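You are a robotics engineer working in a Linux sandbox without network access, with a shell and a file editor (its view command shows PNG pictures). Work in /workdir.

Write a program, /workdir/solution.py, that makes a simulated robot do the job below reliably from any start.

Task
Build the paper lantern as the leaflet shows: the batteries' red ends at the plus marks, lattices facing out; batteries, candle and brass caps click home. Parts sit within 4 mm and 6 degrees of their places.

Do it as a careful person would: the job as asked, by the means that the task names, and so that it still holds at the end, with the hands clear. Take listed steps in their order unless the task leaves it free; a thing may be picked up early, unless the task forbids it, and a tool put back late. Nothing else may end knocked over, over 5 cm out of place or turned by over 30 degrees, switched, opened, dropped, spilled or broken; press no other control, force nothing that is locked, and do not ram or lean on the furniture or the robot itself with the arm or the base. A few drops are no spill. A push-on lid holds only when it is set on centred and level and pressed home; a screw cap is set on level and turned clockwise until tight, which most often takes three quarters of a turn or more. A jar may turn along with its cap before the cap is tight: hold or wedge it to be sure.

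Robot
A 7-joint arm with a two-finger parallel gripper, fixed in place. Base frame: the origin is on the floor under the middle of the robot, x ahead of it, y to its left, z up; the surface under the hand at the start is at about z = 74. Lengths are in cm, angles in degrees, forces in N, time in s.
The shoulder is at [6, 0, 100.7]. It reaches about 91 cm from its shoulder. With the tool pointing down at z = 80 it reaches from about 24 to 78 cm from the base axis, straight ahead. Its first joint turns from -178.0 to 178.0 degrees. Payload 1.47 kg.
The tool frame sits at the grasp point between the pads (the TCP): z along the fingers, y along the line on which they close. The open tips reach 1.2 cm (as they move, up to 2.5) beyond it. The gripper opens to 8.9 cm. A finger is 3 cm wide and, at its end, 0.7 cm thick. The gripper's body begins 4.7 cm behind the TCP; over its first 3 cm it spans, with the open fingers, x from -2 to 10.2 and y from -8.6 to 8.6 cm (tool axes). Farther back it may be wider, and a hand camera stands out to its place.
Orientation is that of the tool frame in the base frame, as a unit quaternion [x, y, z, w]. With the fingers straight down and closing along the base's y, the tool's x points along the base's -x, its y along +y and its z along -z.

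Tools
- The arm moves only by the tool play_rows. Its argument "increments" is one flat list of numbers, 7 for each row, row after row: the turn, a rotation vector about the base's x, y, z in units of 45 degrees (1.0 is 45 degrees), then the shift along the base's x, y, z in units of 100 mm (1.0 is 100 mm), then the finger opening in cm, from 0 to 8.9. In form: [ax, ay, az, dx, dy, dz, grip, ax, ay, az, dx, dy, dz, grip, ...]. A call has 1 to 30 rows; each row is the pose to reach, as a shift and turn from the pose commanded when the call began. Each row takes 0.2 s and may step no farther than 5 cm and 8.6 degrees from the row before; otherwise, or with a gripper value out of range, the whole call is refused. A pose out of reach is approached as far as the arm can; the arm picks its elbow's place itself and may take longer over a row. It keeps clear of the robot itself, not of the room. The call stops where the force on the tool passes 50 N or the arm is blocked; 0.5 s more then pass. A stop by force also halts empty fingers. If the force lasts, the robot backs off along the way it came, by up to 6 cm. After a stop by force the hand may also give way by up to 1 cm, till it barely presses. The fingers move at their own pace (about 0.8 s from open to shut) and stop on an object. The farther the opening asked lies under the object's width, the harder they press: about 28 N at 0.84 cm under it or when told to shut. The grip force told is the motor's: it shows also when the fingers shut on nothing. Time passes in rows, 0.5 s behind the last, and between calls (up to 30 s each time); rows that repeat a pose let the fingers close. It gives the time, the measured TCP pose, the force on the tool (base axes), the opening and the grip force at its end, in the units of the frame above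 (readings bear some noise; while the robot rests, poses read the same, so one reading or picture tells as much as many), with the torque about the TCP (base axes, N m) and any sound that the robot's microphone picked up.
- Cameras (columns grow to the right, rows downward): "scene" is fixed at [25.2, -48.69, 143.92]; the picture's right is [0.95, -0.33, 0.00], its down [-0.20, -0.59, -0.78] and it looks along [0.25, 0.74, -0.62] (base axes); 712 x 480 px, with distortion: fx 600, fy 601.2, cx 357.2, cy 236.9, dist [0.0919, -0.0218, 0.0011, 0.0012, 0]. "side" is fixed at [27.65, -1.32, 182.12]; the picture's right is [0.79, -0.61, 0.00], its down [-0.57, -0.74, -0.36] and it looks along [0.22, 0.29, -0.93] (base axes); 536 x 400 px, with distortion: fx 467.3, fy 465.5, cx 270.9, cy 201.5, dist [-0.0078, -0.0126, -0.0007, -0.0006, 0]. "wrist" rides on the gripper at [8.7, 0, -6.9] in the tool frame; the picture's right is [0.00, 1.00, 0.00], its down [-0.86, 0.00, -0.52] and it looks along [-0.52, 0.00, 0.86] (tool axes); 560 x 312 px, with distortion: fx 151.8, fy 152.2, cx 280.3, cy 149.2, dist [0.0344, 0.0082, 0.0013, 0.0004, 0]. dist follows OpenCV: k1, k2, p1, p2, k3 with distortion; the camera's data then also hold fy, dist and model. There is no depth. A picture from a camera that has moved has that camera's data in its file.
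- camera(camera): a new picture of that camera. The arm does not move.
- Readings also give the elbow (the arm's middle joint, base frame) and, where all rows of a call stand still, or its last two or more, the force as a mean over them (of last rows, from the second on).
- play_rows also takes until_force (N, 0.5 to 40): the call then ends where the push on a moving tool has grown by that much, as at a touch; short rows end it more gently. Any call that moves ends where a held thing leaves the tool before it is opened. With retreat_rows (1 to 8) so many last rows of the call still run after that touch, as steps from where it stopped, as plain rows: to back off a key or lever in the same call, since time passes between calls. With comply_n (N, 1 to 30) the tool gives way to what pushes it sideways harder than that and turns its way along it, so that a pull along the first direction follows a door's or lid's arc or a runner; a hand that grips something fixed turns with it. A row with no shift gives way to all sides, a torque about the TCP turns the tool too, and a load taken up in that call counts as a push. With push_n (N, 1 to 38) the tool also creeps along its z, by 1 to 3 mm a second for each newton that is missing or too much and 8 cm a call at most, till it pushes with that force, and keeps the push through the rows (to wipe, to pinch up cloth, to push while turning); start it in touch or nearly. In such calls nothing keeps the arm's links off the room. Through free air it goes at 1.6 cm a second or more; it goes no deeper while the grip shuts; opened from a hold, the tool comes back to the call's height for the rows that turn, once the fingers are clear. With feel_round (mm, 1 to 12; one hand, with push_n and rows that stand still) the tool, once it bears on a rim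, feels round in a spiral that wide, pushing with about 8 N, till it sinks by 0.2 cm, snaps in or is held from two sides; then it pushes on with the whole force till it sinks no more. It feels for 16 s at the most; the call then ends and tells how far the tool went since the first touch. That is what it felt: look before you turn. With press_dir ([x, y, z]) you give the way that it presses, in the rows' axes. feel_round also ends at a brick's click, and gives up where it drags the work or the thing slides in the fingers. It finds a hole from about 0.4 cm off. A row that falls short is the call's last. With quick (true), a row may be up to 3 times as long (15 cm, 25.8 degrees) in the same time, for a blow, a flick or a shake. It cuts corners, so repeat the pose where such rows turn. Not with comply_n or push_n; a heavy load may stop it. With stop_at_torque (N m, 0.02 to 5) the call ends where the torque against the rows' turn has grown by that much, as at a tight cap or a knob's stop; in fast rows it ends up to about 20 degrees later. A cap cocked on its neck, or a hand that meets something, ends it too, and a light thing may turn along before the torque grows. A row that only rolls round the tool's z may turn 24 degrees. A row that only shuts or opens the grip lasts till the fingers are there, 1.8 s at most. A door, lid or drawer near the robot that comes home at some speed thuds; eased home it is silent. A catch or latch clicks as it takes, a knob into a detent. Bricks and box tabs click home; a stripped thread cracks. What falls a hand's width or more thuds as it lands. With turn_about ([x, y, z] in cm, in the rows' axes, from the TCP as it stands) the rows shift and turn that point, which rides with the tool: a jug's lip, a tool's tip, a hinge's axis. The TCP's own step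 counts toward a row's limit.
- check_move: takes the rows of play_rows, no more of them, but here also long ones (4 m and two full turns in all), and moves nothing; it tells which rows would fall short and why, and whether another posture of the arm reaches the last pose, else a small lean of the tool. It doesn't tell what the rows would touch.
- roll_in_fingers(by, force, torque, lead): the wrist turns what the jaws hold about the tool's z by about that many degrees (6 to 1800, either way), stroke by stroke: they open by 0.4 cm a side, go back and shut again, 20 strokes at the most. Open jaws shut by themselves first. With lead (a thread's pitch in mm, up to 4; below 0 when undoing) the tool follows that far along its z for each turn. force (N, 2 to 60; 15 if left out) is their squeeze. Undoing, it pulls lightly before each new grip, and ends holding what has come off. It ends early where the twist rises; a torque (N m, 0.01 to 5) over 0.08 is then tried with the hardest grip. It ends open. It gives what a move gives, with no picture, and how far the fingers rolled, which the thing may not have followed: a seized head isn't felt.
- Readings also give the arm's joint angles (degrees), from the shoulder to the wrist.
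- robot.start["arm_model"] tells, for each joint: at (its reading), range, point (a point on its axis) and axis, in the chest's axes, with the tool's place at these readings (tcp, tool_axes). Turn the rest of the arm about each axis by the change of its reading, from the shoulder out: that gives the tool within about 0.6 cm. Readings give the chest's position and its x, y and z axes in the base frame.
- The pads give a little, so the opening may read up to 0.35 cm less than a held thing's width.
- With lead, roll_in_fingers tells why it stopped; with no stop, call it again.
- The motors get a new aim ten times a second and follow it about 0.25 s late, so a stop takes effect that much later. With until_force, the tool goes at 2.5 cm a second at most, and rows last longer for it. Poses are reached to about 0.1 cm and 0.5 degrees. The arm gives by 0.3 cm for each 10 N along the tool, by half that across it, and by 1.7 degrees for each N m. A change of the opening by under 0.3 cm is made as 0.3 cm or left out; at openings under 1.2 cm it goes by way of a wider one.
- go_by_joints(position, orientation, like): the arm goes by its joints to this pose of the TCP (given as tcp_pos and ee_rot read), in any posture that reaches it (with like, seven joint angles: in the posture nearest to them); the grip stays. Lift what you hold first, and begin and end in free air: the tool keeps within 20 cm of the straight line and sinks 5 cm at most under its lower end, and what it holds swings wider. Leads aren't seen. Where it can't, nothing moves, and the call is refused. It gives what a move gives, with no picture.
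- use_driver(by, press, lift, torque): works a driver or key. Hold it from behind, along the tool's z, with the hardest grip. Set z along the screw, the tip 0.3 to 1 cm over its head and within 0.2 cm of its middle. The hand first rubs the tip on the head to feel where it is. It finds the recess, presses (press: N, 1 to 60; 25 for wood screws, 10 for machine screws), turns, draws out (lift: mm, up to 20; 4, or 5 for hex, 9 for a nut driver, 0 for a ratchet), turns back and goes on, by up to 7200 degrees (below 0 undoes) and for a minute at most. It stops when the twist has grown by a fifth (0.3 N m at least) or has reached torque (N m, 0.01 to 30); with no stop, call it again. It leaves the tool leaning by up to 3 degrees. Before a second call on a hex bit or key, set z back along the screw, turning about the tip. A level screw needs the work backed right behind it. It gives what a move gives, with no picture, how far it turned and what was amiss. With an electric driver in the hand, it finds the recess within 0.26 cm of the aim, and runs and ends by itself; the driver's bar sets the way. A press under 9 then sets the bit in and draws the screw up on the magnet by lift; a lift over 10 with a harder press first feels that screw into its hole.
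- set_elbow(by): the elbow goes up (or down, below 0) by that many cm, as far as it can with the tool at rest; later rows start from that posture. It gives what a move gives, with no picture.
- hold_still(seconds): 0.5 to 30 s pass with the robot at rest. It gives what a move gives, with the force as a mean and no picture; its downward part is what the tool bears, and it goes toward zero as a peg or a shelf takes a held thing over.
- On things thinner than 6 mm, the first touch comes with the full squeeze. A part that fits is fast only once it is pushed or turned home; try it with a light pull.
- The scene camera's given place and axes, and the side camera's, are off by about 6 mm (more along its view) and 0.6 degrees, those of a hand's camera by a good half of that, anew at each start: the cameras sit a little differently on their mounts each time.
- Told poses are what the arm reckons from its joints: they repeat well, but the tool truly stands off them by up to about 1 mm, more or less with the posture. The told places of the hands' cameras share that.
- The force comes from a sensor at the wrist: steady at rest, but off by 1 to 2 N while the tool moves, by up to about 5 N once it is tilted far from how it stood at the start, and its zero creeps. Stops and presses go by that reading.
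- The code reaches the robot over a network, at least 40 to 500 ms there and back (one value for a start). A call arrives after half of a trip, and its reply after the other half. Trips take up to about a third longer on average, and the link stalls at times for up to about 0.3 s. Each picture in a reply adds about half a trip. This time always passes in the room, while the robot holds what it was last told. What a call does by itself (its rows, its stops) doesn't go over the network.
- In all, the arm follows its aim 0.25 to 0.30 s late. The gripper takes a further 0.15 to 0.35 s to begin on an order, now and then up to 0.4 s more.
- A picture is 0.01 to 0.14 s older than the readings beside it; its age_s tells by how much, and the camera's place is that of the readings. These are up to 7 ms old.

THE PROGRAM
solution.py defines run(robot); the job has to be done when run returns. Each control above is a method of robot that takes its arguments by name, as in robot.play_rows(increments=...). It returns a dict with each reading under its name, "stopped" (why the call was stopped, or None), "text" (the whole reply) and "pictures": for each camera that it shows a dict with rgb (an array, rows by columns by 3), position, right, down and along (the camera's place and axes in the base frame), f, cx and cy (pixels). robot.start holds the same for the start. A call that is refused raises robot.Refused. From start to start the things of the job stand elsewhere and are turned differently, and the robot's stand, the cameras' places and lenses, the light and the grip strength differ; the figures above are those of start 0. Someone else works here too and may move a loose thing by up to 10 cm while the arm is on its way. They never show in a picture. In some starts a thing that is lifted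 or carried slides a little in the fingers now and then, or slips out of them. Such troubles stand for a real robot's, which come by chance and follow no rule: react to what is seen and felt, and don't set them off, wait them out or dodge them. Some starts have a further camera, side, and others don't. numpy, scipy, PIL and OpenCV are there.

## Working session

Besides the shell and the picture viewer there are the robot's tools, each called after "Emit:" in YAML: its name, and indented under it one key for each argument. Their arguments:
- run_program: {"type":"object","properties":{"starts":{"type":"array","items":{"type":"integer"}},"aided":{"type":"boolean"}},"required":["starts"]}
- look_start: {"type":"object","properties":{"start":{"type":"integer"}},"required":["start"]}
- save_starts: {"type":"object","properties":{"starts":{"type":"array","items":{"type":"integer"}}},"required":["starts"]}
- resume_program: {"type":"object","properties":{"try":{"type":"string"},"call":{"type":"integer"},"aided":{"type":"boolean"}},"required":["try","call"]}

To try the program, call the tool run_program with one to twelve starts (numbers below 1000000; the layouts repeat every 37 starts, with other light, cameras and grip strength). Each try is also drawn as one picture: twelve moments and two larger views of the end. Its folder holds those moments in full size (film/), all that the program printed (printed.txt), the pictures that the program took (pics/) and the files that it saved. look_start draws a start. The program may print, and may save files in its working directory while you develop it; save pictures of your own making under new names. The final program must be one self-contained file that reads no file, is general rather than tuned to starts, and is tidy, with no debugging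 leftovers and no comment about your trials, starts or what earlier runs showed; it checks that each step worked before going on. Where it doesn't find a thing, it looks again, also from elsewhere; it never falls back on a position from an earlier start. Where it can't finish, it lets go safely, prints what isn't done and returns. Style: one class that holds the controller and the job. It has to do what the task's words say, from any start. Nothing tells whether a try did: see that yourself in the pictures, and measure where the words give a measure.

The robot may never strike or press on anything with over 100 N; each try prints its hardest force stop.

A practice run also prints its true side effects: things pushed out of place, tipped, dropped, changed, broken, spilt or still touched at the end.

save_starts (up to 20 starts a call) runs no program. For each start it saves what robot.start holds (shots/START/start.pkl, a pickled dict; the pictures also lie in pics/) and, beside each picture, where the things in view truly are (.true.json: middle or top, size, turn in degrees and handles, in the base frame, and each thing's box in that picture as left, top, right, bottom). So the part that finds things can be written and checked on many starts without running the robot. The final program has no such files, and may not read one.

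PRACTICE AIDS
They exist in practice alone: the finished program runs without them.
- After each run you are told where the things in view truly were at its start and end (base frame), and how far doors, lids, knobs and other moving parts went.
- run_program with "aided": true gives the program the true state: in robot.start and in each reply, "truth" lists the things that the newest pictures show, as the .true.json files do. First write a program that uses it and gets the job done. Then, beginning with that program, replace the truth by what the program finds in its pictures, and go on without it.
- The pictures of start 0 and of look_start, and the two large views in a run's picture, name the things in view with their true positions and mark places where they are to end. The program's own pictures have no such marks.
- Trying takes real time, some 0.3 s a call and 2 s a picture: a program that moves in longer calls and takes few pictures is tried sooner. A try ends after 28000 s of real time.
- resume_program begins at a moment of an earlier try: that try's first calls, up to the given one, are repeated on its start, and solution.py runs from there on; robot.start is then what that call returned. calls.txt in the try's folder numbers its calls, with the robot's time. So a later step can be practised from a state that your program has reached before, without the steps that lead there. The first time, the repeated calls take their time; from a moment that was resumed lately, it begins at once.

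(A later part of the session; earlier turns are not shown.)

```bash
cd /workdir && sed -n 381,750p src/m_builder.py; cat dev/hook.py
```

```text
        held = self.held
        distance, angle = apart(held.taken @ shift(*held.manner.anchor), held.grip @ shift(*held.manner.anchor))
        return distance > 0.6 or angle > 2.5

    def pick(self, item, plan):
        """Takes a thing as planned and lifts it; tells whether the plan still fitted it."""
        planned = item.pose @ plan.grasp
        self.travel(standoff(item, planned), plan.opening)
        if not self.relocate(item, item.views + [self.snap()]):
            item.lost = True
            self.inspect(item)
            return False
        tool = item.pose @ plan.grasp
        distance, angle = apart(planned, tool)
        if distance > 0.6 or angle > 7:
            return False
        before = standoff(item, tool)
        self.line(before)
        self.play(straight_leg(before, tool @ shift(z=-0.6), 0.4) + straight_leg(tool @ shift(z=-0.6), tool, 0.15), until_force=5)
        if apart(self.tool, tool)[0] > 0.25:
            self.line(before)
            raise RuntimeError(f"the fingers met something at a {item.model.name}")
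        self.set_fingers(plan.manner.width - 0.9)
        if not -0.3 < self.opening - plan.manner.width < 0.3:
            self.set_fingers(plan.opening)
            self.line(before)
            raise RuntimeError(f"the fingers did not get hold of a {item.model.name}")
        grip = straightened(inverse(self.tool) @ item.pose, plan.manner)
        self.held = SimpleNamespace(item=item, grip=grip, taken=grip, manner=plan.manner, width=self.opening, origin=item.pose)
        item.carrier, item.views = None, []
        self.rise(lift_of(item) + 1.5, 0.8)
        self.check_hold()
        self.measure_hold(self.snap())
        return True

    def let_go(self, rise):
        """Opens the fingers a little and draws them up."""
        held, self.held = self.held, None
        held.item.pose = self.tool @ held.grip
        self.set_fingers(held.manner.width + RELEASE)
        self.rise(rise, 1.2)

    def lower(self, goal, force=4.0, step=0.1):
        """Goes slowly to a pose or to a touch before it; gives the height that is left."""
        self.line(goal, step, until_force=force)
        self.check_hold()
        return self.tool[2, 3] - goal[2, 3]

    def touch_down(self, place):
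        """Lowers the held thing until it bears on something, with the tool at about this pose."""
        self.travel(moved(place, HOVER * Z))
        if self.lower(moved(place, 0.7 * Z), 4, 0.5) > 0.3:
            self.rise(0.5)
        self.lower(moved(place, -1.0 * Z), 3, 0.08)

    def square_up(self, stand):
        """Lets the held panel settle on its lower edge between loosened fingers, and takes it anew, upright."""
        held = self.held
        panel = self.tool @ held.grip
        panel = flat(*panel[:2, 3], stand[2, 3], bearing(panel[:3, 0]))
        upright = panel @ shift(z=held.manner.anchor[2]) @ turn(X if held.grip[0, 0] > 0 else Y, 180)
        self.set_fingers(held.manner.width + RELEASE)
        self.play(straight_leg(self.aim, upright, 0.4, 3), until_force=6)
        self.set_fingers(held.manner.width - 0.9)
        panel = inverse(self.tool) @ panel
        self.rise(HOVER, 0.8)
        self.check_hold()
        view = self.snap()
        result = max((fit(held.item.model, view.tool @ panel @ shift(x), [view], (0.3, 0.01, 0.03, 0.2, 0.2, 0.3), (), (4, 3, 2, 1.5, 1.5))
                      for x in np.arange(-1.5, 1.6, 0.25)), key=lambda other: other.score)
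        self.note("squared", judged(result, [view], ()), vec(inverse(view.tool @ panel) @ result.pose))  #DEV
        held.grip = held.taken = straightened(inverse(view.tool) @ result.pose, held.manner)

    def set_aside(self, plan):
        """Puts the held thing on a free place; a panel, which can't stand alone, is only taken anew there."""
        item, corners = self.held.item, self.held.item.model.corners

        def place():
            T = plan.goal @ inverse(self.held.grip)
            if item.model is not POST or plan.goal[2, 2] < 0.9:
                T = pose(plan.place[:3, :3], (plan.place @ inverse(self.held.grip @ plan.grasp))[:3, 3])
            return moved(T, (apply(plan.goal, corners)[:, 2].min() - apply(T @ self.held.grip, corners)[:, 2].min()) * Z)

        self.travel(moved(place(), HOVER * Z))
        self.measure_hold(self.snap())
        self.touch_down(place())
        item.moves += 1
        if item.model in PANELS:
            return self.square_up(plan.goal)
        self.let_go(HOVER + 2)
        item.pose = plan.goal

    def put_back(self):
        """Lets the held thing go where it was taken."""
        if self.held:
            self.touch_down(self.held.origin @ inverse(self.held.grip))
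            self.let_go(HOVER + 2)

    # ------------------------------------------------------------ mounting

    def enter(self, seat_tool, seat):
        """Feels round a seat until the held part dips into it; gives the tool's pose at the seat."""
        depth, first = min(0.7, seat.entry - 0.05), 2 * seat.tries % 7
        for offset in SEARCH_PATTERN[first:] + SEARCH_PATTERN[:first]:
            T = moved(seat_tool, (*offset, 0))
            if self.lower(moved(T, (seat.entry + 0.35) * Z), 5, 0.5) > 0.3:
                break
            left = self.lower(moved(T, (seat.entry - depth) * Z))
            self.note("probe", None, np.round(offset, 2), round(left, 2), vec(self.tool @ inverse(self.aim))[3:], (self.tool - self.aim)[:3, 3], self.force)  #DEV
            if left < depth - (0.35 if seat.entry > 1 else 0.05):
                return T
            self.line(moved(T, (seat.entry + 0.35) * Z))
        raise RuntimeError(f"a {seat.model.name} did not go into its seat")

    def enter_grooves(self, panel):
        """Dips one lower corner of the held panel into its groove, then the other; gives the tool's pose at the seat."""
        side = np.sign(self.held.grip[0, 0])
        corner, to_tool = shift(side * 5.45), inverse(self.held.grip)

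        def at(height, along, lean, first, second):
            slant = turn(Z, np.degrees(side * (first - second) / 10.9)) @ turn(Y, side * lean)
            return panel @ shift(side * along, first, 12 + height) @ corner @ slant @ inverse(corner) @ to_tool

        for first in ACROSS:
            if self.lower(at(0.35, -0.12, 4.5, first, 0), 4, 0.5) > 0.3:
                raise RuntimeError("a panel met something over its grooves")
            left = self.lower(at(-0.5, -0.12, 4.5, first, 0), 3, 0.08)
            self.note("corner A", None, first, round(left, 2), apply(inverse(panel) @ self.tool @ self.held.grip, [(side * 5.45, 0, 0), (-side * 5.45, 0, 0)]).ravel(), self.force, self.reply["ft_torque"])  #DEV
            if left < 0.2:
                break
            self.line(at(0.35, -0.12, 4.5, first, 0))
        else:
            raise RuntimeError("a panel did not go into its first groove")
        for second in ACROSS:
            self.line(at(-0.5, 0.2, 4.5, first, second))
            self.play(straight_leg(self.aim, at(-0.55, 0.2, 0, first, second), 1, 0.45), until_force=3)
            corners = apply(inverse(panel) @ self.tool @ self.held.grip, [(side * 5.45, 0, 0), (-side * 5.45, 0, 0)])
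            self.note("corner B", None, second, corners.ravel(), self.force, self.reply["ft_torque"], bool(self.reply["stopped"]))  #DEV
            if corners[1, 2] < 11.7:
                self.lower(at(-0.7, 0, 0, 0, 0), 6, 0.3)
                return panel @ to_tool
            self.line(at(-0.5, 0.2, 4.5, first, second))
        raise RuntimeError("a panel did not go into its second groove")

    def work_in(self, T, seat):
        """Lowers the held part to its seat, with small circles where it may hang on an edge; gives the height left."""
        least, most = WORKING.get(seat.key[0], (0, 4))
        x, y = self.plinth.pose[:3, 0], self.plinth.pose[:3, 1] * (seat.model is not BATTERY)
        for count, radius in enumerate((0.2, 0.3, 0.45, 0.6, None)):
            left = self.lower(moved(T, -0.3 * Z), 4) - 0.3
            self.note("lowered", None, round(left, 2), self.force)  #DEV
            if count == most or count >= least and left < 0.2:
                return left
            centre = moved(T, (left - 0.15) * Z)
            self.play([moved(centre, radius * (np.cos(a) * x + np.sin(a) * y)) for a in np.linspace(0, 4 * np.pi, 13)] + [centre])

    def interlock(self, T):
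        """Sways the held rail on its pins under a light push until its notches take; gives the height left.

        The posts lean along with it, so the circles have to be wide before one rail slides on the other.
        """
        for count, radius in enumerate((*SWAYS, None)):
            left = self.lower(moved(T, -0.4 * Z), 4) - 0.4
            self.note("lowered", None, round(left, 2), self.force)  #DEV
            if 0.12 < left < 0.5:
                left = self.lower(moved(T, -0.8 * Z), 10, 0.15) - 0.8
                self.note("lowered", None, f"H{left:.2f}", self.force)  #DEV
            if left < 0.18 or radius is None:
                return left
            centre, angles = moved(T, (left - 0.25) * Z), (-1) ** count * np.linspace(0, 2.4 * np.pi, 30)
            radii = radius * np.minimum(1, np.minimum(np.arange(30), np.arange(30)[::-1]) / 3)
            self.play([moved(centre, self.plinth.pose[:3, :3] @ (r * np.cos(a), r * np.sin(a), 0)) for r, a in zip(radii, angles)])
            self.note("swayed", None, radius, round(self.tool[2, 3] - T[2, 3], 2), self.force, self.reply["ft_torque"])  #DEV

    def sits(self, item, seat, views):
        """Whether the views show a part in its seat, ready to be pressed home if it has to click."""
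        self.measure_plinth(views)
        model, others = item.model, self.screens(item)
        T = moved(self.plinth.pose @ seat.pose, DETENT * (model.name in PRESSING) * Z)
        results = [fit_level(model, moved(T, up * Z) @ turn(Y, np.degrees(slant / model.radius)) @ turn(X, roll), views,
                             (0.2, 0.2, 0.15, 2, 2, 2), others, (4, 3, 2, 1.5, 1.5))
                   for up, slant, roll in ((0, 0, 0), (0.6, 0, 0), (0.3, 0.4, 0), (0.3, -0.4, 0), (0.4, 0, 9), (0.4, 0, -9))]
        result = max(results, key=lambda other: other.score + 0.05 * (other is results[0]))
        self.note("check", result, round(misfit(model, result.pose, T), 2), apply(result.pose, model.middle) - apply(T, model.middle), np.round([r.score for r in results], 2))  #DEV
        item.pose = result.pose
        return result.score > 0.3 and misfit(model, result.pose, T) < SEATED

    def press_home(self, item, seat):
        """Presses a part down with the finger tips until it clicks."""
        top, opening = PRESSING[item.model.name]
        point, room = (self.plinth.pose @ seat.pose)[:3, 3] + top * Z, room_of(self.others(item))
        poses = [hand_pose(point + tip_reach(opening) * Z, bearing(self.plinth.pose[:3, 0]) + k * 90) for k in range(4)]
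        T = min(poses, key=lambda T: strain(T) + apart(T, self.aim)[1] / 100 + 9 * (gap(T, hand_load(opening), room) < 0.1))
        self.travel(moved(T, 3 * Z), opening)
        for _ in range(3):
            self.line(moved(T, 1.2 * Z))
            self.lower(moved(T, -0.2 * Z), 5, 0.15)
            touch = self.aim
            while item is not self.latched and self.force[2] < 39 and self.aim[2, 3] > T[2, 3] - 2.6:
                deeper = np.clip((42 - self.force[2]) / 30, 0.12, 0.3)
                if not self.line(moved(self.aim, np.r_[GIVE * self.force[:2], -deeper]), 0.2):
                    break
            self.note("pressed", None, item is self.latched, round(self.tool[2, 3] - T[2, 3], 2), self.force, self.opening)  #DEV
            self.play(straight_leg(self.aim, touch, 0.4) + straight_leg(touch, moved(T, 3 * Z), 1.5))
            if item is self.latched:
                return
        raise RuntimeError(f"a {item.model.name} did not click home")

    def hover(self, plan):
        """Brings the held part over its seat, by what the camera shows of both."""
        def wanted():
            return moved(self.plinth.pose @ plan.goal @ inverse(self.held.grip), plan.rise * Z)

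        for _ in range(4):
            self.travel(wanted())
            view = self.snap()
            self.measure_hold(view)
            if not self.measure_plinth([view]):
                self.find_plinth()
                raise RuntimeError("the plinth was not where it had been")
            distance, angle = apart(self.aim, wanted())
            if distance < 0.5 and angle < 3:
                return

    def insert(self, goal, seat):
        """Works the held part into its seat."""
        model = seat.model
        T = self.enter_grooves(goal) if model in PANELS else self.enter(goal @ inverse(self.held.grip), seat)
        if self.tool[2, 3] > T[2, 3] + 1.7:
            self.lower(moved(T, 0.8 * Z), 6, 0.4)
        left = self.interlock(T) if model is RAIL else self.work_in(T, seat)
        if left > max(0.8, seat.entry / 4):
            raise RuntimeError(f"a {model.name} stuck on its way down")

    def secure(self, item, seat):
        """Notes a part that sits in its seat as built, after pressing it home if it has to click."""
        if item.model.name in PRESSING and item is not self.latched:
            self.press_home(item, seat)
        item.pose, item.carrier, seat.part = self.plinth.pose @ seat.pose, self.plinth, item

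    def mount(self, plan):
        """Carries the held part to its seat and puts it in."""
        item, seat = self.held.item, plan.seat
        self.hover(plan)
        if item.model in PANELS and self.has_slid():
            raise RuntimeError("a panel has slid in the fingers")
        goal = self.plinth.pose @ plan.goal
        try:
            self.insert(goal, seat)
        except RuntimeError:
            self.rise(max(1, goal[2, 3] + plan.rise - (self.aim @ self.held.grip)[2, 3]) if self.held else 4, 1.0)
            self.check_hold()
            raise
        finally:
            seat.tries += 1
        self.let_go(7)
        if not self.sits(item, seat, [self.snap()]):
            self.inspect(item)
            measured = item.pose
            if not self.sits(item, seat, item.views):
                item.pose = measured
                raise RuntimeError(f"a {item.model.name} does not sit in its place")
        self.secure(item, seat)

    # ------------------------------------------------------------ the job

    def plan_for(self, item, seats):
        plans = (best_plan(item, seats, self.plinth, self.things, self.table, self.held, slack) for slack in (0, 0.15))
        return next(filter(None, plans), None)

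    def deliver(self, plan, seats):
        """Takes the held part where the plan says; after a mishap it tries anew, then sets the part down."""
        item = self.held.item
        for attempt in range(9):
            try:
                self.mount(plan) if plan.seat else self.set_aside(plan)
                take_anew = False
            except RuntimeError as trouble:
                self.note("MISHAP", None, trouble)  #DEV
                if not self.held:
                    raise
                take_anew = item.model in PANELS or attempt > 1 + 2 * (item.model is POST)
            plan = self.held and (take_anew and self.plan_for(item, []) or self.plan_for(item, seats))
            if not plan:
                break
            self.note("replan", None, plan.seat and plan.seat.key, f"cost {plan.cost:.1f} tilt {tilt_of(plan.place):.0f}", plan.place[:3, 3])  #DEV
        self.put_back()

    def choose(self, seats):
        """The loose part to take next for some seats; one that lies on the plinth comes first."""
        model = seats[0].model

        def rank(item):
            in_the_way = np.abs(apply(inverse(self.plinth.pose), middle_of(item))[:2]).max() < 8
            distance = np.linalg.norm((middle_of(item) - SHOULDER)[:2])
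            return item.failures - 3 * in_the_way, -distance if model in PANELS else distance

        for _ in range(3):
            loose = [item for item in self.things if item.model is model and item.carrier is not self.plinth]
            if model is RAIL:
                loose = sorted(loose, key=lambda item: -item.pose[2, 2] * seats[0].pose[2, 2])[:len(seats)]
            if loose:
                return min(loose, key=rank)
            self.search_table(model)
        raise RuntimeError(f"no {model.name} was found")

    def fetch(self, item, seats):
        """One attempt at putting a part into one of the seats, or at making it ready for that."""
        item.failures += 1
        self.working_on = item
        self.inspect(item)
        for seat in seats:
            if item.failures % 3 and misfit(item.model, item.pose, self.plinth.pose @ seat.pose) < SEATED:
                return self.secure(item, seat)
        for _ in range(3):
            plan = self.plan_for(item, seats)
            if plan is None:
                return self.make_room(item, seats)
            self.note("plan", None, item.model.name, plan.seat and plan.seat.key, f"cost {plan.cost:.1f} open {plan.opening:.1f} gap {plan.gap:.2f} tilt {tilt_of(item.pose @ plan.grasp):.0f}/{tilt_of(plan.place):.0f}", vec(plan.grasp))  #DEV
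            if self.pick(item, plan):
                item.failures = 0
                return self.deliver(plan, seats)

    def make_room(self, item, seats):
        """Sets aside a loose neighbour that keeps the hand from a part."""
        near = [other for other in self.others(item) if other.carrier is None and not is_large(other.model) and other.model not in PANELS
                and np.linalg.norm(middle_of(other) - middle_of(item)) < 9 + other.model.radius + item.model.radius]
        for other in sorted(near, key=lambda other: np.linalg.norm(middle_of(other) - middle_of(item))) if seats else ():
            if best_plan(item, seats, self.plinth, self.others(other), self.table):
                self.note("MAKING ROOM", None, item.model.name, other.model.name)  #DEV
                return self.fetch(other, [])
        raise RuntimeError(f"there is no way to take a {item.model.name}")

    def build(self):
        if self.plinth is None:  #DEV
            self.survey()  #DEDENT
        for name, seats in self.steps:
            for _ in range(5 * len(seats) + 6):
                free = [seat for seat in seats if seat.part is None]
                if free:
                    self.checkpoint(name)  #DEV
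                    item = self.choose(free)
                    try:
                        self.fetch(item, free)
                    except RuntimeError as trouble:
                        self.note("TROUBLE", None, trouble)  #DEV
                        if self.held or item.failures > 7:
                            raise
            if any(seat.part is None for seat in seats):
                raise RuntimeError(f"the {name} are not all in place")

    def withdraw(self):
        """Takes the hand up and away, empty."""
        if self.held:
            self.let_go(2)
        self.follow_route(raised(self.place_about_axis(), 110))

    def run(self):
        for task in (self.build, self.put_back, self.withdraw):
            try:
                task()
            except (RuntimeError, self.robot.Refused) as trouble:
                print("Stopped:", trouble)
        missing = [name for name, seats in self.steps if any(seat.part is None for seat in seats)]
        print("Not done: " + ", ".join(missing) if missing else "The lantern is built.")


def run(robot):
    LanternBuilder(robot).run()


# ================================================================ DEV ONLY
import pickle as _pk, time as _tm, os as _os, json as _js, traceback as _tb, io as _io
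np.set_printoptions(precision=2, suppress=True, linewidth=220)
def vec(T): return np.r_[T[:3,3],np.degrees(Rotation.from_matrix(T[:3,:3]).as_rotvec())]
_NAMED = {m.name: m for m, _ in STOCK}
_NAMED.update({f'{n}#{k}': w for n, ws in WAYS.items() for k, w in enumerate(ws)})
_TRUE = {'battery': 'lantern battery', 'post': 'grooved post', 'rail': 'top rail', 'roof': 'lantern roof', 'plinth': 'lantern plinth', 'lantern': 'lantern plinth', 'cream panel': 'cream lattice panel', 'red panel': 'red lattice panel'}
_IDS = {id(v): k for k, v in _NAMED.items()}
def _pic(path):
    p = _js.load(open(path + '.json')); p['rgb'] = cv2.imread(path + '.png')[..., ::-1].copy(); return p
def _view(meta):
    if '/pics/' in meta['path']:
        import glob; want = meta['tool'][:3, 3] + meta['tool'][:3, :3] @ CAMERA_PLACE
        meta['path'] = min(glob.glob(_os.path.dirname(meta['path']) + '/*wrist.json'), key=lambda f: np.linalg.norm(_js.load(open(f))['position'] - want))[:-5]
    v = make_view(_pic(meta['path']), meta['tool'], meta['opening']); v.fix = meta['fix']; v.path = meta['path']; return v
def _meta(v): return dict(path=v.path, tool=v.tool, opening=v.opening, fix=v.fix)
class _P(_pk.Pickler):
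    def persistent_id(s, o):
        if id(o) in _IDS: return _IDS[id(o)]
        if isinstance(o, SimpleNamespace) and hasattr(o, 'smooth'): return _pk.dumps(_meta(o)).hex()
class _U(_pk.Unpickler):
    cache = {}
    def persistent_load(s, k):
        if k in _NAMED: return _NAMED[k]
        if k not in s.cache: s.cache[k] = _view(_pk.loads(bytes.fromhex(k)))
        return s.cache[k]
class _Robot:
    def __init__(s, r, n=0): s.r = r; s.n = n; s.start = r.start; s.Refused = r.Refused; s.f = open('calls.log', 'w', buffering=1); s.truth = []; s.tf = open('truth.log', 'w', buffering=1)
    def __getattr__(s, name):
        def call(**kw):
            d = getattr(s.r, name)(**kw); s.n += 1
            if name == 'camera' and d.get('truth') is not None:
                s.truth = d['truth']['things'] if isinstance(d['truth'], dict) else d['truth']
                print(s.n, _js.dumps([[t['name'], t.get('centre'), t.get('yaw'), t.get('tilt')] for t in s.truth]), file=s.tf)
            inc = kw.get('increments'); o = {k: v for k, v in kw.items() if k != 'increments'}
            extra = [l for l in d['text'].split('\n') if l.split(':')[0] not in ('time', 'tcp_pos', 'ee_rot', 'ft_force', 'ft_torque', 'grip_width', 'finger_force', 'joint angles', 'elbow', 'chest position', 'chest axes', "joints allow a turn about the tool's z of")]
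            print(s.n, d.get('time'), name, f'{len(inc)//7}r g{inc[-1]:.1f}' if inc else '', o or '', d.get('tcp_pos'), 'F', d.get('ft_force'), 'T', d.get('ft_torque'), 'w', d.get('grip_width'), d.get('finger_force'), np.round(d.get('joint angles', [])).astype(int).tolist(), ' | '.join(extra)[:260] if name != 'camera' else '', file=s.f)
            return d
        return call
class _Dev(LanternBuilder):
    def seen(s, v, picture):
        if True:
            _os.makedirs('mine', exist_ok=True); v.path = f'{_os.getcwd()}/mine/{s.robot.n:03d}_wrist'; p = dict(picture)
            cv2.imwrite(v.path + '.png', np.asarray(p.pop('rgb'))[..., 2::-1]); _js.dump({k: np.asarray(x).tolist() for k, x in p.items()}, open(v.path + '.json', 'w'))
    def note(s, tag, r, *rest):
        head = f'{s.robot.n} {s.reply["time"]:.0f}s {tag}'
        if r is not None:
            s.k += 1; head += f' #{s.k} {r.model.name} s{r.score:.2f} c{r.colour:.2f} n{r.seen:.0f} at{apply(r.pose, r.model.middle)}'
            name = _TRUE.get(r.model.name); mid = apply(r.pose, (r.model.corners.min(0) + r.model.corners.max(0)) / 2 if r.model is POST else r.model.middle)
            near = min([t for t in s.robot.truth if t['name'] == name], key=lambda t: np.linalg.norm(mid - t['centre']), default=None)
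            if near:
                e = mid - near['centre']; lw = r.pose[:3, 2 if r.model is BATTERY else 0]
                head += f' err{e} yaw{(bearing(lw) - near["yaw"] + 45) % 90 - 45:.0f} t{near["tilt"]}'
            _pk.dump(dict(k=s.k, n=s.robot.n, tag=tag, model=r.model.name, pose=r.pose, views=[_meta(v) for v in r.views], things=[(t.model.name, t.pose, t.lost) for t in s.things]), s.fits); s.fits.flush()
        print(head, *rest, file=s.log)
        if tag.isupper() and s.shown < 6: s.shown += 1; print(head[:60], *rest[:1])
    def checkpoint(s, name):
        with open(f'ck_{s.robot.n}.pkl', 'wb') as f: _P(f).dump({k: v for k, v in s.__dict__.items() if k not in ('robot', 'log', 'fits', 'reply', 'base', 'shown')})
        s.note('--- ' + name, None, f'cpu {_tm.process_time():.0f}')
        if name == CONFIG.get('stop'): raise SystemExit
        if CONFIG.get('collect'):
            out = []
            for t in sorted([t for t in s.things if t.carrier is None and not is_large(t.model)], key=lambda t: bearing(middle_of(t) - SHOULDER)):
                vs = []
                try:
                    for k in range(3): vs.append(s.look_at(middle_of(t), 15 + t.model.radius / 2, earlier=vs))
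                except RuntimeError as e: s.note('TROUBLE', None, e)
                out.append((t, vs))
            with open('collect.pkl', 'wb') as f: _P(f).dump((s.things, s.table, out))
            raise SystemExit
def run(robot):
    global NUMBERS
    n = 0
    if CONFIG.get('resume'): n = CONFIG['resume'][1]
    b = _Dev(_Robot(robot, n)); b.k = b.shown = 0; b.base = n; b.log = open('log.txt', 'w', buffering=1); b.fits = open('fits.pkl', 'wb')
    if n:
        b.__dict__.update(_U(open(f'/workdir/runs/{CONFIG["resume"][0]}/ck_{n}.pkl', 'rb')).load()); NUMBERS = itertools.count(1000 + n * 10)
    try: b.run(); b.note('END', None, f'cpu {_tm.process_time():.0f}')
    except SystemExit: pass
    except Exception: print(_tb.format_exc()[-900:]); print(_tb.format_exc(), file=b.log)
```

```bash
cd /workdir && cat dev/ed.py dev/lg.sh dev/tr.py; python dev/tr.py 022 | cut -c1-260 | head -80
```

```text
def sub(f,a,b,n=1):
    f='/workdir/'+(f if '/' in f else 'src/'+f+('' if f.endswith('.py') else '.py')); s=open(f).read(); assert a in s,(f,a[:80]); open(f,'w').write(s.replace(a,b,n))
def between(f,a,b,new):
    f='/workdir/'+(f if '/' in f else 'src/'+f+('' if f.endswith('.py') else '.py')); s=open(f).read(); i=s.index(a); j=s.index(b,i) if b else len(s); open(f,'w').write(s[:i]+new+s[j:])
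#!/bin/bash
# lg.sh RUN FROM TO [width]
awk -v a=$2 -v b=$3 '$1>=a && $1<=b' /workdir/runs/$1/log.txt | sed 's/ at\[/ [/; s/  */ /g; s/\[ /[/g' | cut -c1-${4:-150}
"tr.py RUN: condensed troubles"
import glob,sys,re
for d in sorted(glob.glob(f'/workdir/runs/{sys.argv[1]}*'),key=lambda d:int(d.split('start')[1])):
    out=[]; prev=None
    for l in open(d+'/log.txt'):
        w=l.split()
        if len(w)>2 and w[0].isdigit() and w[2] in('MISHAP','TROUBLE','SHORT','MAKING','NUDGE','END'):
            t=' '.join(w[3:10]) if w[2] in('MISHAP','TROUBLE') else ' '.join(w[2:5]) if w[2]!='SHORT' else 'SHORT'
            if prev and prev[1]==t:
                if w[0]!=prev[3]: prev[2]+=1; prev[3]=w[0]
            else: prev=[w[0],t,1,w[0]]; out.append(prev)
    print(d.split('/')[-1],'; '.join(f'{n} {t}'+(f' x{c}' if c>1 else '') for n,t,c,_ in out)[:int(sys.argv[2]) if len(sys.argv)>2 else 600])
022_start1 560 a cap was not found again x4; 705 SHORT x2; 707 the arm did not get where it; 766 SHORT; 807 a cap was not found again x4; 946 END cpu 139
022_start3 265 a cream panel was not found again x4; 470 SHORT x2; 472 the arm did not get where it; 576 a cream panel was not found again x2; 676 SHORT x2; 736 a cream panel was not found again; 737 END cpu 183
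022_start5 224 a post slipped out of the fingers; 443 a rail did not go into its x12; 1160 a rail stuck on its way down; 1190 the plinth was not found again; 1222 the plinth was not where it had; 1276 a rail did not go into its x12; 2008 a rail stuck on its wa
022_start8 515 END cpu 69
022_start9 117 SHORT x2; 120 the arm did not get where it; 125 SHORT x2; 128 the arm did not get where it; 133 SHORT x2; 136 the arm did not get where it; 141 SHORT x2; 144 the arm did not get where it; 149 SHORT x2; 152 the arm did not get where it; 157 SHORT
022_start10 230 a panel has slid in the fingers; 241 a cream panel slipped out of the; 268 a cream panel could not be made; 281 a panel has slid in the fingers; 315 there is no way to take a x7; 356 END cpu 89
022_start11 588 END cpu 75
022_start12 530 END cpu 71
022_start13 547 END cpu 76
022_start14 263 a panel has slid in the fingers; 408 there is no way to take a; 522 END cpu 72
022_start15 556 END cpu 78
022_start16 540 END cpu 85
```

```bash
cd /workdir && dev/lg.sh 022_start10 215 300 190; sed -n '222,243p' runs/022_start10/calls.log | cut -c1-250
```

```text
215 423s probe [0 0] -0.05 [-0.12 0.07 0.04] [0. 0.05 -0.05] [-0.1 0.5 -0.3]
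216 427s lowered -0.11 [-0.3 0.4 0.9]
219 430s plinth #77 plinth s0.59 c0.89 n2063 [47.42 -0.82 75.97] err[0.02 0.08 -0.03] yaw1 t0 1 [-0.01 0.02 -0. ] 0.0 [0.01 0.01 0.11]
219 430s check #78 post s0.79 c1.00 n225 [41.41 5.24 81.84] err[-0.1 0.04 0.01] yaw-0 t0 0.09 [-0.05 0.02 -0.06] [0.79 0.56 0.28 0.26 0.42 0.34]
219 430s --- cream panels cpu 42
221 434s refit #79 cream panel s0.67 c0.64 n404 [52.42 38.41 80.69] err[-0.18 0.01 -0.01] yaw0 t0 0.67 [0.01 -0.12 -0.01] [-0.04 0.56 -0.11]
221 434s plan cream panel ('cream panels', 0) cost 0.9 open 2.4 gap 0.60 tilt 1/0 [0. 0. 11.27 0. 180. 0. ]
223 438s refit #80 cream panel s0.69 c0.89 n671 [52.44 38.42 80.7 ] err[-0.16 0.02 -0. ] yaw0 t0 0.74 [0.02 0.01 0. ] [0.13 0.04 0.01]
228 446s hold #81 cream panel s0.33 c1.00 n219 [52.37 38.35 84.4 ] err[-0.13 -0.15 2.1 ] yaw0 t1 [-0.04 -0.01 -0.36] | alt 0.56 n197 [0.04 1.53 -4.58] 0.6
228 446s slid #82 cream panel s0.56 c1.00 n197 [52.42 38.03 82.88] err[-0.08 -0.47 0.58] yaw1 t1 [0.04 1.53 -4.58]
230 452s hold #83 cream panel s0.50 c0.81 n201 [47.4 5.15 97.66] err[-0.4 0.15 0.56] yaw-0 t5 [-0.04 -0. 0.7 ] | alt 0.55 n205 [-0.01 0.45 5.46] 0.6
230 452s plinth #84 plinth s0.57 c0.85 n1272 [47.48 -0.87 75.97] err[0.08 0.03 -0.03] yaw1 t0 1 [0.06 -0.05 -0. ] -0.1 [0.02 0.02 0.17]
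230 452s MISHAP a panel has slid in the fingers
230 452s replan None cost 0.2 tilt 4 [35.94 55.9 86.78]
232 458s hold #85 cream panel s0.47 c0.89 n201 [35.98 56.05 82.83] err[-0.32 -0.25 0.53] yaw0 t4 [0.02 0. 0.55] | alt 0.48 n198 [-0.06 0.29 0.91] 0.6
240 470s squared #86 cream panel s0.51 c0.89 n261 [36.26 56.43 82.94] err[0.16 0.23 0.04] yaw0 t0 [-0.45 -0. 0. 0.06 -0.01 0.06]
240 470s replan ('cream panels', 0) cost 0.0 tilt 0 [47.1 5.14 88.2 ]
241 472s MISHAP a cream panel slipped out of the fingers
241 472s TROUBLE a cream panel slipped out of the fingers
241 472s --- cream panels cpu 44
245 480s found #87 cream panel s0.57 c0.87 n750 [32.16 40.71 76.22] err[0.36 -0.59 0.22] yaw-0 t88
249 488s locate #88 cream panel s0.51 c0.97 n1485 [31.94 40.46 76.1 ] err[0.14 -0.84 0.1 ] yaw-0 t88 new 0.43 alone 0.68 12.1 up -0.24 [-0.22 -0.25 -0.12]
255 503s found #89 cream panel s0.45 c0.99 n1315 [32.19 41.18 74.66] err[0.39 -0.12 -1.34] yaw2 t88
260 514s locate #90 cream panel s0.38 c0.94 n1527 [32.19 41.48 75.05] err[0.39 0.18 -0.95] yaw0 t88 new 0.41 alone 0.72 1.8 up -0.04 [-0.01 0.3 0.39]
264 523s found #91 cream panel s0.54 c0.98 n676 [32.48 40.94 74.79] err[0.68 -0.36 -1.21] yaw-0 t88
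268 530s locate #92 cream panel s0.50 c0.97 n874 [31.88 40.33 74.44] err[0.08 -0.97 -1.56] yaw-1 t88 new 0.35 alone 0.58 6.1 up 0.06 [-0.6 -0.61 -0.35]
268 530s TROUBLE a cream panel could not be made out
268 530s --- cream panels cpu 60
270 534s refit #93 cream panel s0.69 c0.86 n404 [45.5 37.22 80.69] err[-0.2 0.02 -0.01] yaw1 t0 0.69 [-0.02 -0.02 -0.01] [-0.22 0.54 0.04]
270 534s plan cream panel ('cream panels', 0) cost 0.9 open 2.4 gap 0.60 tilt 1/0 [0. 0. 11.27 0. 180. 0. ]
272 538s refit #94 cream panel s0.64 c0.98 n673 [45.57 37.21 80.72] err[-0.13 0.01 0.02] yaw0 t0 0.76 [0.08 -0.01 0.03] [0.71 0.22 -0.5 ]
277 546s hold #95 cream panel s0.35 c0.98 n219 [45.48 37.06 84.49] err[-0.12 -0.14 2.09] yaw0 t1 [-0.03 -0.01 -0.83] | alt 0.59 n203 [0.03 1.5 -3.38] 0.6
277 546s slid #96 cream panel s0.59 c1.00 n203 [45.51 36.89 82.99] err[-0.09 -0.31 0.59] yaw0 t1 [0.03 1.5 -3.38]
279 552s hold #97 cream panel s0.51 c1.00 n202 [47.48 5.09 97.68] err[-0.32 -0.01 0.88] yaw-0 t3 [0.04 0.01 0.02] | alt 0.68 n202 [-0.09 0.86 3.95] 0.6
279 552s slid #98 cream panel s0.68 c0.86 n202 [47.77 5.08 96.83] err[-0.03 -0.02 0.03] yaw-0 t3 [-0.09 0.86 3.95]
279 552s plinth #99 plinth s0.58 c0.86 n1273 [47.43 -0.85 75.98] err[0.03 0.05 -0.02] yaw1 t0 1 [-0.05 0.02 0. ] 0.1 [0.02 0.02 0.16]
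281 554s hold #100 cream panel s0.74 c0.91 n202 [47.41 5.1 97.7 ] err[-0.09 0. -0. ] yaw-0 t0 [-0.01 0.01 -0.08] | alt 0.75 n201 [-0.03 0.04 -0.27] 0.6
281 554s plinth #101 plinth s0.58 c0.87 n1345 [47.43 -0.81 75.97] err[0.03 0.09 -0.03] yaw1 t0 1 [0.01 0.04 -0. ] -0.0 [0.02 0.02 0.15]
281 554s MISHAP a panel has slid in the fingers
281 554s replan None cost 0.0 tilt 0 [36.03 -52.04 87.6 ]
283 561s hold #102 cream panel s0.76 c0.82 n201 [35.96 -52.02 82.9 ] err[0.06 -0.02 0.1 ] yaw0 t0 [0.02 0. -0.26] | alt 0.76 n201 [0.02 0. -0.28] 0.6
293 578s squared #103 cream panel s0.71 c0.71 n218 [35.99 -52.02 82.97] err[-0.01 0.08 0.07] yaw-0 t0 [0.03 0. 0. -0.03 0.01 -0.01]
293 578s replan ('cream panels', 0) cost 0.0 tilt 0 [47.52 5.19 88.07]
295 585s hold #104 cream panel s0.75 c0.82 n225 [47.44 5.16 97.7 ] err[-0.06 0.06 -0. ] yaw-0 t0 [-0.01 -0.01 0.21] | alt 0.75 n225 [-0. -0.03 0.24] 0.6
295 585s plinth #105 plinth s0.61 c0.91 n1473 [47.47 -0.85 75.97] err[0.07 0.05 -0.03] yaw1 t0 1 [0.03 -0.03 -0. ] -0.0 [0.02 0.02 0.13]
297 590s corner A 0 -0.02 [-5.44 0.05 11.51 5.43 0.04 12.29] [-1. -0.1 0.4] [0.01, -0.12, 0.01]
299 594s corner B 0 [-5.64 -0.01 11.45 5.26 -0.01 11.49] [-0.9 -0.4 -0.1] [0.06, -0.09, 0.01] False
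222 438.1 play_rows 14r g2.4  [52.46, 38.42, 90.29] F [-0.2, 0.4, 0.6] T [-0.06, 0.0, 0.01] w 2.45 0.1 [14, 33, 34, 87, -19, 66, -49] 
223 None camera  {'camera': 'wrist'} None F None T None w None None [] 
224 439.3 play_rows 1r g2.4  [52.47, 38.42, 90.31] F [-0.3, 0.3, 0.6] T [-0.05, -0.02, 0.01] w 2.45 0.1 [14, 33, 34, 87, -19, 66, -49] 
225 442.8 play_rows 14r g2.4 {'until_force': 5} [52.46, 38.45, 86.03] F [-0.5, 0.2, 0.4] T [-0.03, -0.04, 0.01] w 2.45 0.0 [14, 36, 32, 90, -21, 60, -48] 
226 444.3 play_rows 2r g0.0  [52.51, 38.39, 86.06] F [0.1, 0.4, 0.5] T [-0.01, -0.18, -0.04] w 0.6 27.4 [14, 36, 32, 90, -21, 60, -48] mean force: [-0.22, 0.42, 0.45]
227 446.0 play_rows 5r g0.0  [52.47, 38.4, 89.77] F [-0.4, -0.2, -0.3] T [0.02, -0.03, 0.01] w 0.6 27.2 [14, 34, 33, 88, -19, 65, -49] 
228 None camera  {'camera': 'wrist'} None F None T None w None None [] 
229 451.9 play_rows 23r g0.0  [47.18, 5.21, 104.56] F [-0.3, -0.4, 0.2] T [0.06, -0.02, 0.02] w 0.6 27.5 [-13, -17, 18, 122, 5, 70, 3] 
230 None camera  {'camera': 'wrist'} None F None T None w None None [] 
231 458.5 play_rows 26r g0.0  [35.9, 55.9, 89.74] F [-0.5, 0.0, 0.3] T [0.0, -0.04, 0.0] w 0.6 27.5 [33, 39, 40, 84, -27, 63, 17] 
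232 None camera  {'camera': 'wrist'} None F None T None w None None [] 
233 460.1 play_rows 2r g0.0  [35.92, 55.9, 89.85] F [-0.4, 0.0, 0.4] T [0.0, -0.03, 0.01] w 0.6 26.7 [33, 39, 40, 84, -27, 63, 17] 
234 461.8 play_rows 5r g0.0 {'until_force': 4} [35.92, 55.91, 87.63] F [-0.3, 0.0, 1.8] T [-0.06, -0.03, 0.02] w 0.6 27.1 [33, 40, 39, 85, -28, 60, 18] 
235 463.2 play_rows 22r g0.0 {'until_force': 3} [35.93, 55.91, 87.63] F [-0.1, 0.3, 1.4] T [-0.06, 0.0, 0.01] w 0.6 26.9 [33, 40, 39, 85, -28, 60, 18] stopped in row 4: the force on the tool changed by as much as was asked; the commanded pose now lie
236 464.7 play_rows 2r g1.3  [35.92, 55.9, 87.63] F [-0.3, 0.0, 0.5] T [-0.01, -0.02, 0.01] w 1.27 0.1 [33, 40, 39, 85, -28, 60, 18] mean force: [-0.27, 0.15, 0.64]
237 466.6 play_rows 6r g1.3 {'until_force': 6} [36.02, 56.16, 85.42] F [-0.6, -0.1, 0.2] T [0.01, -0.07, 0.01] w 1.27 0.1 [36, 45, 37, 80, -28, 64, 17] 
238 468.0 play_rows 2r g0.0  [36.02, 56.17, 85.4] F [-0.3, -0.1, 0.0] T [0.02, -0.02, 0.01] w 0.6 27.1 [36, 45, 37, 80, -28, 64, 17] mean force: [-0.43, -0.2, 0.13]
239 469.5 play_rows 4r g0.0  [36.04, 56.11, 88.43] F [-0.2, -0.3, 0.0] T [0.05, 0.0, 0.0] w 0.6 27.1 [36, 43, 38, 78, -26, 68, 16] 
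240 None camera  {'camera': 'wrist'} None F None T None w None None [] 
241 471.7 play_rows 26r g0.0  [36.09, 56.13, 105.17] F [-0.1, -0.1, -0.2] T [0.0, 0.0, 0.01] w 0.0 22.4 [44, 42, 37, 48, -24, 95, 11] stopped in row 5: the held thing left the tool; the commanded pose is now the measured one
242 475.0 play_rows 13r g0.0  [47.7, 48.97, 94.7] F [-0.7, -0.6, 0.3] T [0.09, -0.07, 0.02] w 0.0 22.5 [28, 41, 34, 68, -22, 77, 14] 
243 None camera  {'camera': 'wrist'} None F None T None w None None [] 
```

```bash
cd /workdir && grep -h -E " slid " runs/02[012]*/log.txt | cut -c1-30 | wc -l; grep -E " slid |slipped" runs/02[012]*/log.txt | sed 's/runs\///; s/\/log.txt//; s/at\[.*t[0-9.]* \[/[/' | cut -c1-150; grep -l "left the tool" runs/0*/calls.log; grep -h "left the tool" runs/0*/calls.log | cut -c1-330
```

```text
44
020_start30:178 371s MISHAP a post slipped out of the fingers
020_start30:178 371s TROUBLE a post slipped out of the fingers
020_start4:39 77s MISHAP a battery slipped out of the fingers
020_start4:39 77s TROUBLE a battery slipped out of the fingers
021_start2:400 761s slid #130 rail s0.67 c0.99 n431 [-0.05  0.54 -0.18]
021_start30:36 87s TROUBLE a battery slipped out of the fingers
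021_start4:300 562s slid #102 red panel s0.84 c0.99 n237 [-0.15  0.39 -0.74]
021_start4:323 604s slid #110 rail s0.82 c0.95 n507 [ 0.05  0.32 -0.21]
021_start4:342 637s slid #118 rail s0.76 c0.93 n499 [-0.02  0.51 -0.28]
021_start4:364 676s slid #127 rail s0.80 c0.93 n407 [0.   0.43 0.01]
021_start4:464 848s slid #156 cap s0.66 c1.00 n49 at[ 40.41 -20.47  95.2 ] [-0.   -0.09  0.31]
021_start4:490 886s slid #163 cap s0.92 c0.81 n48 at[35.26 33.89 79.57] [ 0.01 -0.12  0.39]
021_start6:118 210s slid #43 candle s0.54 c0.96 n177 at[ 51.87 -10.28  78.79] [-0.19  0.51  6.49]
021_start7:465 976s slid #151 cap s0.80 c0.88 n45 at[43.04 33.06 95.13] [ 0.04 -0.07  0.54]
022_start10:213 418s slid #75 post s0.66 c1.00 n294 [-0.14  0.42  0.95]
022_start10:228 446s slid #82 cream panel s0.56 c1.00 n197 [ 0.04  1.53 -4.58]
022_start10:230 452s MISHAP a panel has slid in the fingers
022_start10:241 472s MISHAP a cream panel slipped out of the fingers
022_start10:241 472s TROUBLE a cream panel slipped out of the fingers
022_start10:277 546s slid #96 cream panel s0.59 c1.00 n203 [ 0.03  1.5  -3.38]
022_start10:279 552s slid #98 cream panel s0.68 c0.86 n202 [-0.09  0.86  3.95]
022_start10:281 554s MISHAP a panel has slid in the fingers
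022_start11:443 1007s slid #140 cap s0.69 c1.00 n69 at[42.62 20.66 78.66] [ 0.02 -0.05  8.34]
022_start11:473 1066s slid #149 cap s0.69 c1.00 n54 at[49.97 -4.35 95.14] [ 0.02 -0.07  7.97]
022_start11:531 1178s slid #165 cap s0.86 c1.00 n44 at[44.36 53.08 78.45] [ 0.01  0.03 -8.13]
022_start12:247 467s slid #87 cream panel s0.84 c0.81 n212 [-0.03  0.55  0.27]
022_start12:377 716s slid #132 rail s0.80 c1.00 n429 [-0.13  0.03 -0.29]
022_start12:404 774s slid #140 cap s0.80 c0.83 n47 at[ 0.13 55.62 79.48] [ 0.01 -0.06  8.1 ]
022_start12:435 824s slid #149 cap s0.86 c0.90 n51 at[49.7  41.17 95.18] [ 0.02 -0.05  8.19]
022_start12:463 865s slid #158 cap s0.86 c0.97 n51 at[-4.12 62.97 79.54] [ 0.04 -0.12  0.79]
022_start13:114 240s slid #43 candle s0.73 c0.96 n161 at[69.98 -4.25 78.93] [-0.17  0.45  5.9 ]
022_start13:402 857s slid #138 cap s0.92 c0.87 n45 at[24.29 52.57 79.49] [ 0.05 -0.1   0.71]
022_start13:434 921s slid #147 cap s0.94 c1.00 n42 at[49.93 18.04 78.93] [ 0.01 -0.02 -8.09]
022_start13:479 1001s slid #158 cap s0.94 c0.80 n46 at[10.68 67.74 79.42] [ 0.04 -0.03  8.29]
022_start14:99 209s slid #39 candle s0.75 c0.55 n200 at[47.76  4.6  82.4 ] [-0.17  0.23  2.25]
022_start14:124 248s slid #46 post s0.72 c0.93 n240 [-0.03  2.89  0.82]
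022_start14:218 438s slid #83 cream panel s0.63 c1.00 n230 [-0.01  0.46  0.09]
022_start14:261 525s slid #98 red panel s0.79 c0.81 n219 [-0.08  0.72  0.05]
022_start14:263 527s MISHAP a panel has slid in the fingers
022_start14:316 630s slid #118 rail s0.79 c0.88 n487 [ 0.02  0.41 -0.47]
022_start14:361 719s slid #133 rail s0.75 c0.96 n400 [ 0.04  0.43 -0.55]
022_start15:74 147s slid #32 battery s0.80 c0.76 n100 [-0.08  0.07 -3.12]
022_start15:409 781s slid #136 cap s0.76 c0.99 n64 at[ 7.53 39.14 78.73] [ 0.04 -0.11  0.51]
022_start15:494 926s slid #159 cap s0.70 c1.00 n53 at[32.45 31.6  95.18] [ 0.02 -0.09  0.38]
022_start16:422 781s slid #147 cap s0.69 c0.88 n50 at[39.72 25.03 95.2 ] [ 0.01 -0.09  8.53]
022_start16:450 824s slid #156 cap s0.71 c1.00 n49 at[-1.98 56.85 79.16] [ 0.01 -0.27 -8.15]
022_start3:278 514s slid #81 cream panel s0.69 c0.95 n241 [-0.01  0.27 -0.16]
022_start5:224 433s MISHAP a post slipped out of the fingers
022_start5:224 433s TROUBLE a post slipped out of the fingers
022_start5:735 1234s slid #136 rail s0.76 c0.84 n540 [0.03 0.17 0.39]
022_start5:1163 1882s slid #175 rail s0.71 c0.97 n421 [-0.02  0.08  8.06]
022_start5:1192 1958s slid #181 rail s0.78 c1.00 n418 [ 0.06  0.59 -1.15]
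022_start5:2036 3176s slid #240 rail s0.80 c0.98 n443 [ 0.01  0.24 -0.24]
022_start5:2946 4388s MISHAP a rail slipped out of the fingers
022_start5:2946 4388s TROUBLE a rail slipped out of the fingers
runs/015_start3/calls.log
runs/018_start2/calls.log
runs/018_start4/calls.log
runs/018_start5/calls.log
runs/020_start30/calls.log
runs/020_start4/calls.log
runs/021_start30/calls.log
runs/021_start4/calls.log
runs/022_start10/calls.log
runs/022_start3/calls.log
runs/022_start5/calls.log
209 347.4 play_rows 17r g1.1  [75.48, 15.52, 92.63] F [0.2, 0.0, -0.7] T [0.01, 0.0, 0.0] w 1.13 0.1 stopped in row 13: the held thing left the tool; the commanded pose is now the measured one
132 242.9 play_rows 30r g2.1  [36.64, -53.17, 97.91] F [-0.5, 0.6, -0.8] T [-0.06, -0.07, -0.02] w 2.03 0.0 [-57, 46, -15, 48, 19, 100, 31] heard: thud | stopped in row 6: the held thing left the tool; the commanded pose is now the measured one
43 88.2 play_rows 6r g0.5 {'until_force': 5} [42.57, -14.38, 81.84] F [0.2, 0.0, -0.2] T [-0.01, 0.02, 0.0] w 0.49 0.0 [-52, 0, 31, 145, 0, 34, 67] stopped in row 5: the held thing left the tool; the commanded pose is now the measured one
155 303.3 play_rows 6r g1.8  [43.76, -13.74, 85.86] F [0.2, 0.5, 0.3] T [-0.09, 0.03, 0.0] w 1.79 0.1 [0, -4, -20, 140, -2, 43, -21] stopped in row 6: the held thing left the tool; the commanded pose is now the measured one
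217 415.6 play_rows 10r g1.1  [50.16, -19.4, 95.68] F [0.1, 0.8, -0.2] T [-0.14, 0.01, 0.0] w 1.12 0.0 [-4, 3, -20, 115, 1, 62, -118] stopped in row 10: the held thing left the tool; the commanded pose is now the measured one
178 370.8 play_rows 15r g1.1  [51.11, 46.13, 94.63] F [0.6, -0.3, 0.3] T [0.03, 0.07, 0.0] w 1.12 0.1 [32, 39, 22, 68, -14, 75, -46] heard: thud | stopped in row 9: the held thing left the tool; the commanded pose is now the measured one
39 77.2 play_rows 3r g0.5  [29.23, -52.12, 85.27] F [0.2, 0.2, -0.2] T [-0.02, 0.02, -0.01] w 0.49 0.0 [-26, 38, -54, 102, 51, 64, 68] stopped in row 3: the held thing left the tool; the commanded pose is now the measured one
36 87.1 play_rows 5r g0.5  [58.81, 0.32, 80.98] F [-0.5, -0.3, 0.4] T [0.02, -0.07, -0.01] w 0.45 0.0 [18, 23, -23, 119, 41, 41, -44] stopped in row 5: the held thing left the tool; the commanded pose is now the measured one
153 277.4 play_rows 6r g1.8  [46.01, -14.14, 85.19] F [0.1, 0.1, -0.1] T [-0.01, -0.01, -0.01] w 1.76 0.0 [-1, 1, -18, 136, 1, 42, -22] stopped in row 6: the held thing left the tool; the commanded pose is now the measured one
241 471.7 play_rows 26r g0.0  [36.09, 56.13, 105.17] F [-0.1, -0.1, -0.2] T [0.0, 0.0, 0.01] w 0.0 22.4 [44, 42, 37, 48, -24, 95, 11] stopped in row 5: the held thing left the tool; the commanded pose is now the measured one
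681 1264.1 play_rows 18r g1.3  [26.71, 61.12, 86.39] F [0.1, 0.2, -0.6] T [-0.02, -0.01, 0.01] w 3.04 12.0 [71, 40, 1, 77, 0, 63, 105] stops so far: 1, the hardest at 59 N | stopped in row 3: the held thing left the tool; the commanded pose is now the measured one
160 310.7 play_rows 6r g1.8  [43.81, -13.64, 85.51] F [0.2, 0.6, 0.1] T [-0.09, 0.03, 0.0] w 1.79 0.0 [12, -3, -31, 140, -3, 42, -21] stopped in row 6: the held thing left the tool; the commanded pose is now the measured one
224 433.2 play_rows 22r g1.1  [52.6, -17.45, 103.54] F [0.4, 1.0, 0.5] T [-0.15, 0.05, 0.01] w 1.12 0.1 [-10, 4, -10, 102, 0, 75, 42] heard: thud | stopped in row 14: the held thing left the tool; the commanded pose is now the measured one
2946 4387.6 play_rows 21r g1.1  [37.87, 39.94, 86.88] F [0.3, 0.7, -0.2] T [-0.14, 0.04, 0.0] w 1.12 0.1 [26, 16, 27, 116, -10, 50, -1] stopped in row 3: the held thing left the tool; the commanded pose is now the measured one
```

```bash
cd /workdir && cat dev/lib.py | head -40; dev/lg.sh 022_start1 440 500 200 | grep -E "check|locate|found|cap" | head -14; dev/lg.sh 022_start9 108 122 220
```

```text
import sys,glob,pickle; sys.path.insert(0,'/workdir')
for _f in sorted(glob.glob('/workdir/src/*.py'))+['/workdir/dev/hook.py']: exec(compile(open(_f).read(),_f,'exec'))
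from tl import save,up,tile,load,truth
np.set_printoptions(precision=2,suppress=True,linewidth=170)
def oldlog(run):
    out=[]
    for p in pickle.load(open(f'/workdir/runs/{run}/log.pkl','rb')):
        w=p['f']<200
        v=make_view(p,pose(p['R'],p['p']),p['g']); v.name=p['name']; v.wrist=w; v.truth=p.get('truth'); out.append(v)
    return out
def rundir(r): return sorted(glob.glob(f'/workdir/runs/{r}*'),key=len)[0]
def fits(r):
    out={}; f=open(rundir(r)+'/fits.pkl','rb')
    while True:
        try: d=pickle.load(f)
        except EOFError: return out
        out[d['k']]=d
def ck(r,n):
    b=LanternBuilder.__new__(LanternBuilder); b.__dict__.update(_U(open(f'{rundir(r)}/ck_{n}.pkl','rb')).load()); b.note=lambda *a:None; return b
def world(d): 
    out=[thing(_NAMED[n],T) for n,T,lost in d['things'] if not lost]
    return out
def draw(view,items,k=4,others=(),pad=14,box=None,gam=.8):
    pts=[]
    for m,T in items:
        sh=visible_edges(view,m,T,others); pts.append(project(view,apply(T,m.points[sh])))
    P=np.vstack(pts) if pts else np.zeros((0,2))
    if box is None:
        Q=P if len(P) else project(view,apply(items[0][1],items[0][0].corners))
        lo=np.clip(Q.min(0)-pad,0,view.size-20).astype(int);hi=np.clip(Q.max(0)+pad,lo+20,view.size).astype(int)
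    else: lo,hi=np.array(box[:2]),np.array(box[2:])
    if k>20: k=k/max(hi-lo)
    im=up((255*(view.smooth[lo[1]:hi[1],lo[0]:hi[0]].clip(0,255)/255)**gam).astype(np.uint8),k)
    for u in P: cv2.circle(im,tuple(np.round(((u-lo+.5)*k-.5)*16).astype(int)),13,(0,255,255),-1,cv2.LINE_AA,4)
    return im
def plane(v,T,r1,r2,k,grid=1.):
    "picture of the xy plane of T"
    a,b=np.meshgrid(np.arange(r1[0],r1[1],1/k),np.arange(r2[1],r2[0],-1/k))
    m=project(v,apply(T,np.dstack([a,b,0*a]))).astype(np.float32)
    im=cv2.remap(v.smooth,m,None,cv2.INTER_CUBIC).clip(0,255);im=(255*(im/255)**.7).astype(np.uint8)
440 914s locate #148 cap s0.81 c1.00 n176 [0.79 56.65 75.71] new 0.84 alone 0.84 0.1 up 1.00 [0. -0. 0.]
445 922s hold #149 cap s0.81 c1.00 n51 [0.86 56.63 79.45] [-0.04 -0.01 0.15] | alt 0.87 n52 [0.02 -0.09 0.41] 1.68
447 929s hold #150 cap s0.71 c1.00 n51 [46.76 28.68 95.1 ] [0.01 -0. 0.13] | alt 0.76 n50 [0.01 -0.01 7.79] 1.68
453 940s check #153 cap s0.59 c1.00 n48 [46.6 28.7 91.11] 0.03 [-0.02 0.02 0.01] [0.59 0.23 0.53 0.26 0.36 0.49]
462 954s --- brass caps cpu 70
466 962s locate #154 cap s0.81 c1.00 n116 [9.83 57.2 75.7 ] new 0.76 alone 0.81 0.6 up 1.00 [-0.01 0.05 0. ]
466 962s plan cap ('brass caps', 2) cost 1.1 open 3.4 gap 0.20 tilt 0/0 [0. 0. 2.7 155.88 -90. 0. ]
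468 965s locate #155 cap s0.83 c1.00 n177 [9.82 57.2 75.7 ] new 0.87 alone 0.87 0.0 up 1.00 [-0. -0. 0.]
473 973s hold #156 cap s0.84 c1.00 n61 [9.88 57.15 79.39] [0. -0.01 0.13] | alt 0.84 n62 [0.03 -0.04 0.36] 1.68
475 979s hold #157 cap s0.63 c0.99 n61 [36.53 22.2 95.06] [-0.01 -0. -0.06] | alt 0.68 n61 [-0.01 0.03 -0.41] 1.68
481 990s check #160 cap s0.48 c1.00 n48 [36.59 22.26 91.09] 0.05 [0.05 -0.02 -0.01] [0.48 0.33 0.51 0.36 0.28 0.24]
490 1004s --- brass caps cpu 72
494 1012s locate #161 cap s0.74 c1.00 n116 [8.63 68.56 74.9 ] new 0.69 alone 0.72 0.2 up 1.00 [-0.02 -0.01 0. ]
494 1012s plan cap ('brass caps', 1) cost 1.9 open 3.4 gap 0.20 tilt 0/0 [0.42 0.42 2.7 166.3 68.88 0. ]
111 218s pressed True 0.06 [-0.5 0. 5.9] 0.0
112 220s --- candle cpu 28
116 228s locate #42 candle s0.70 c0.96 n420 [64.3 -11.1 76.3] new 0.69 alone 0.73 0.3 up 0.00 [-0.03 0.18 0. ]
116 228s plan candle None cost 8.3 open 4.8 gap 0.17 tilt 27/58 [-1.86 -0.46 2.2 -142.49 -17.45 -95.21]
117 233s SHORT None [1.3 0.3] [-14. 73.9 0.6 21.9 4.9 110.4 -23.2]
120 237s SHORT None [1.2 0.2] [-14.6 72.8 3.1 24.1 2.6 109.3 -22.7]
120 237s TROUBLE the arm did not get where it was sent
120 237s --- candle cpu 30
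```

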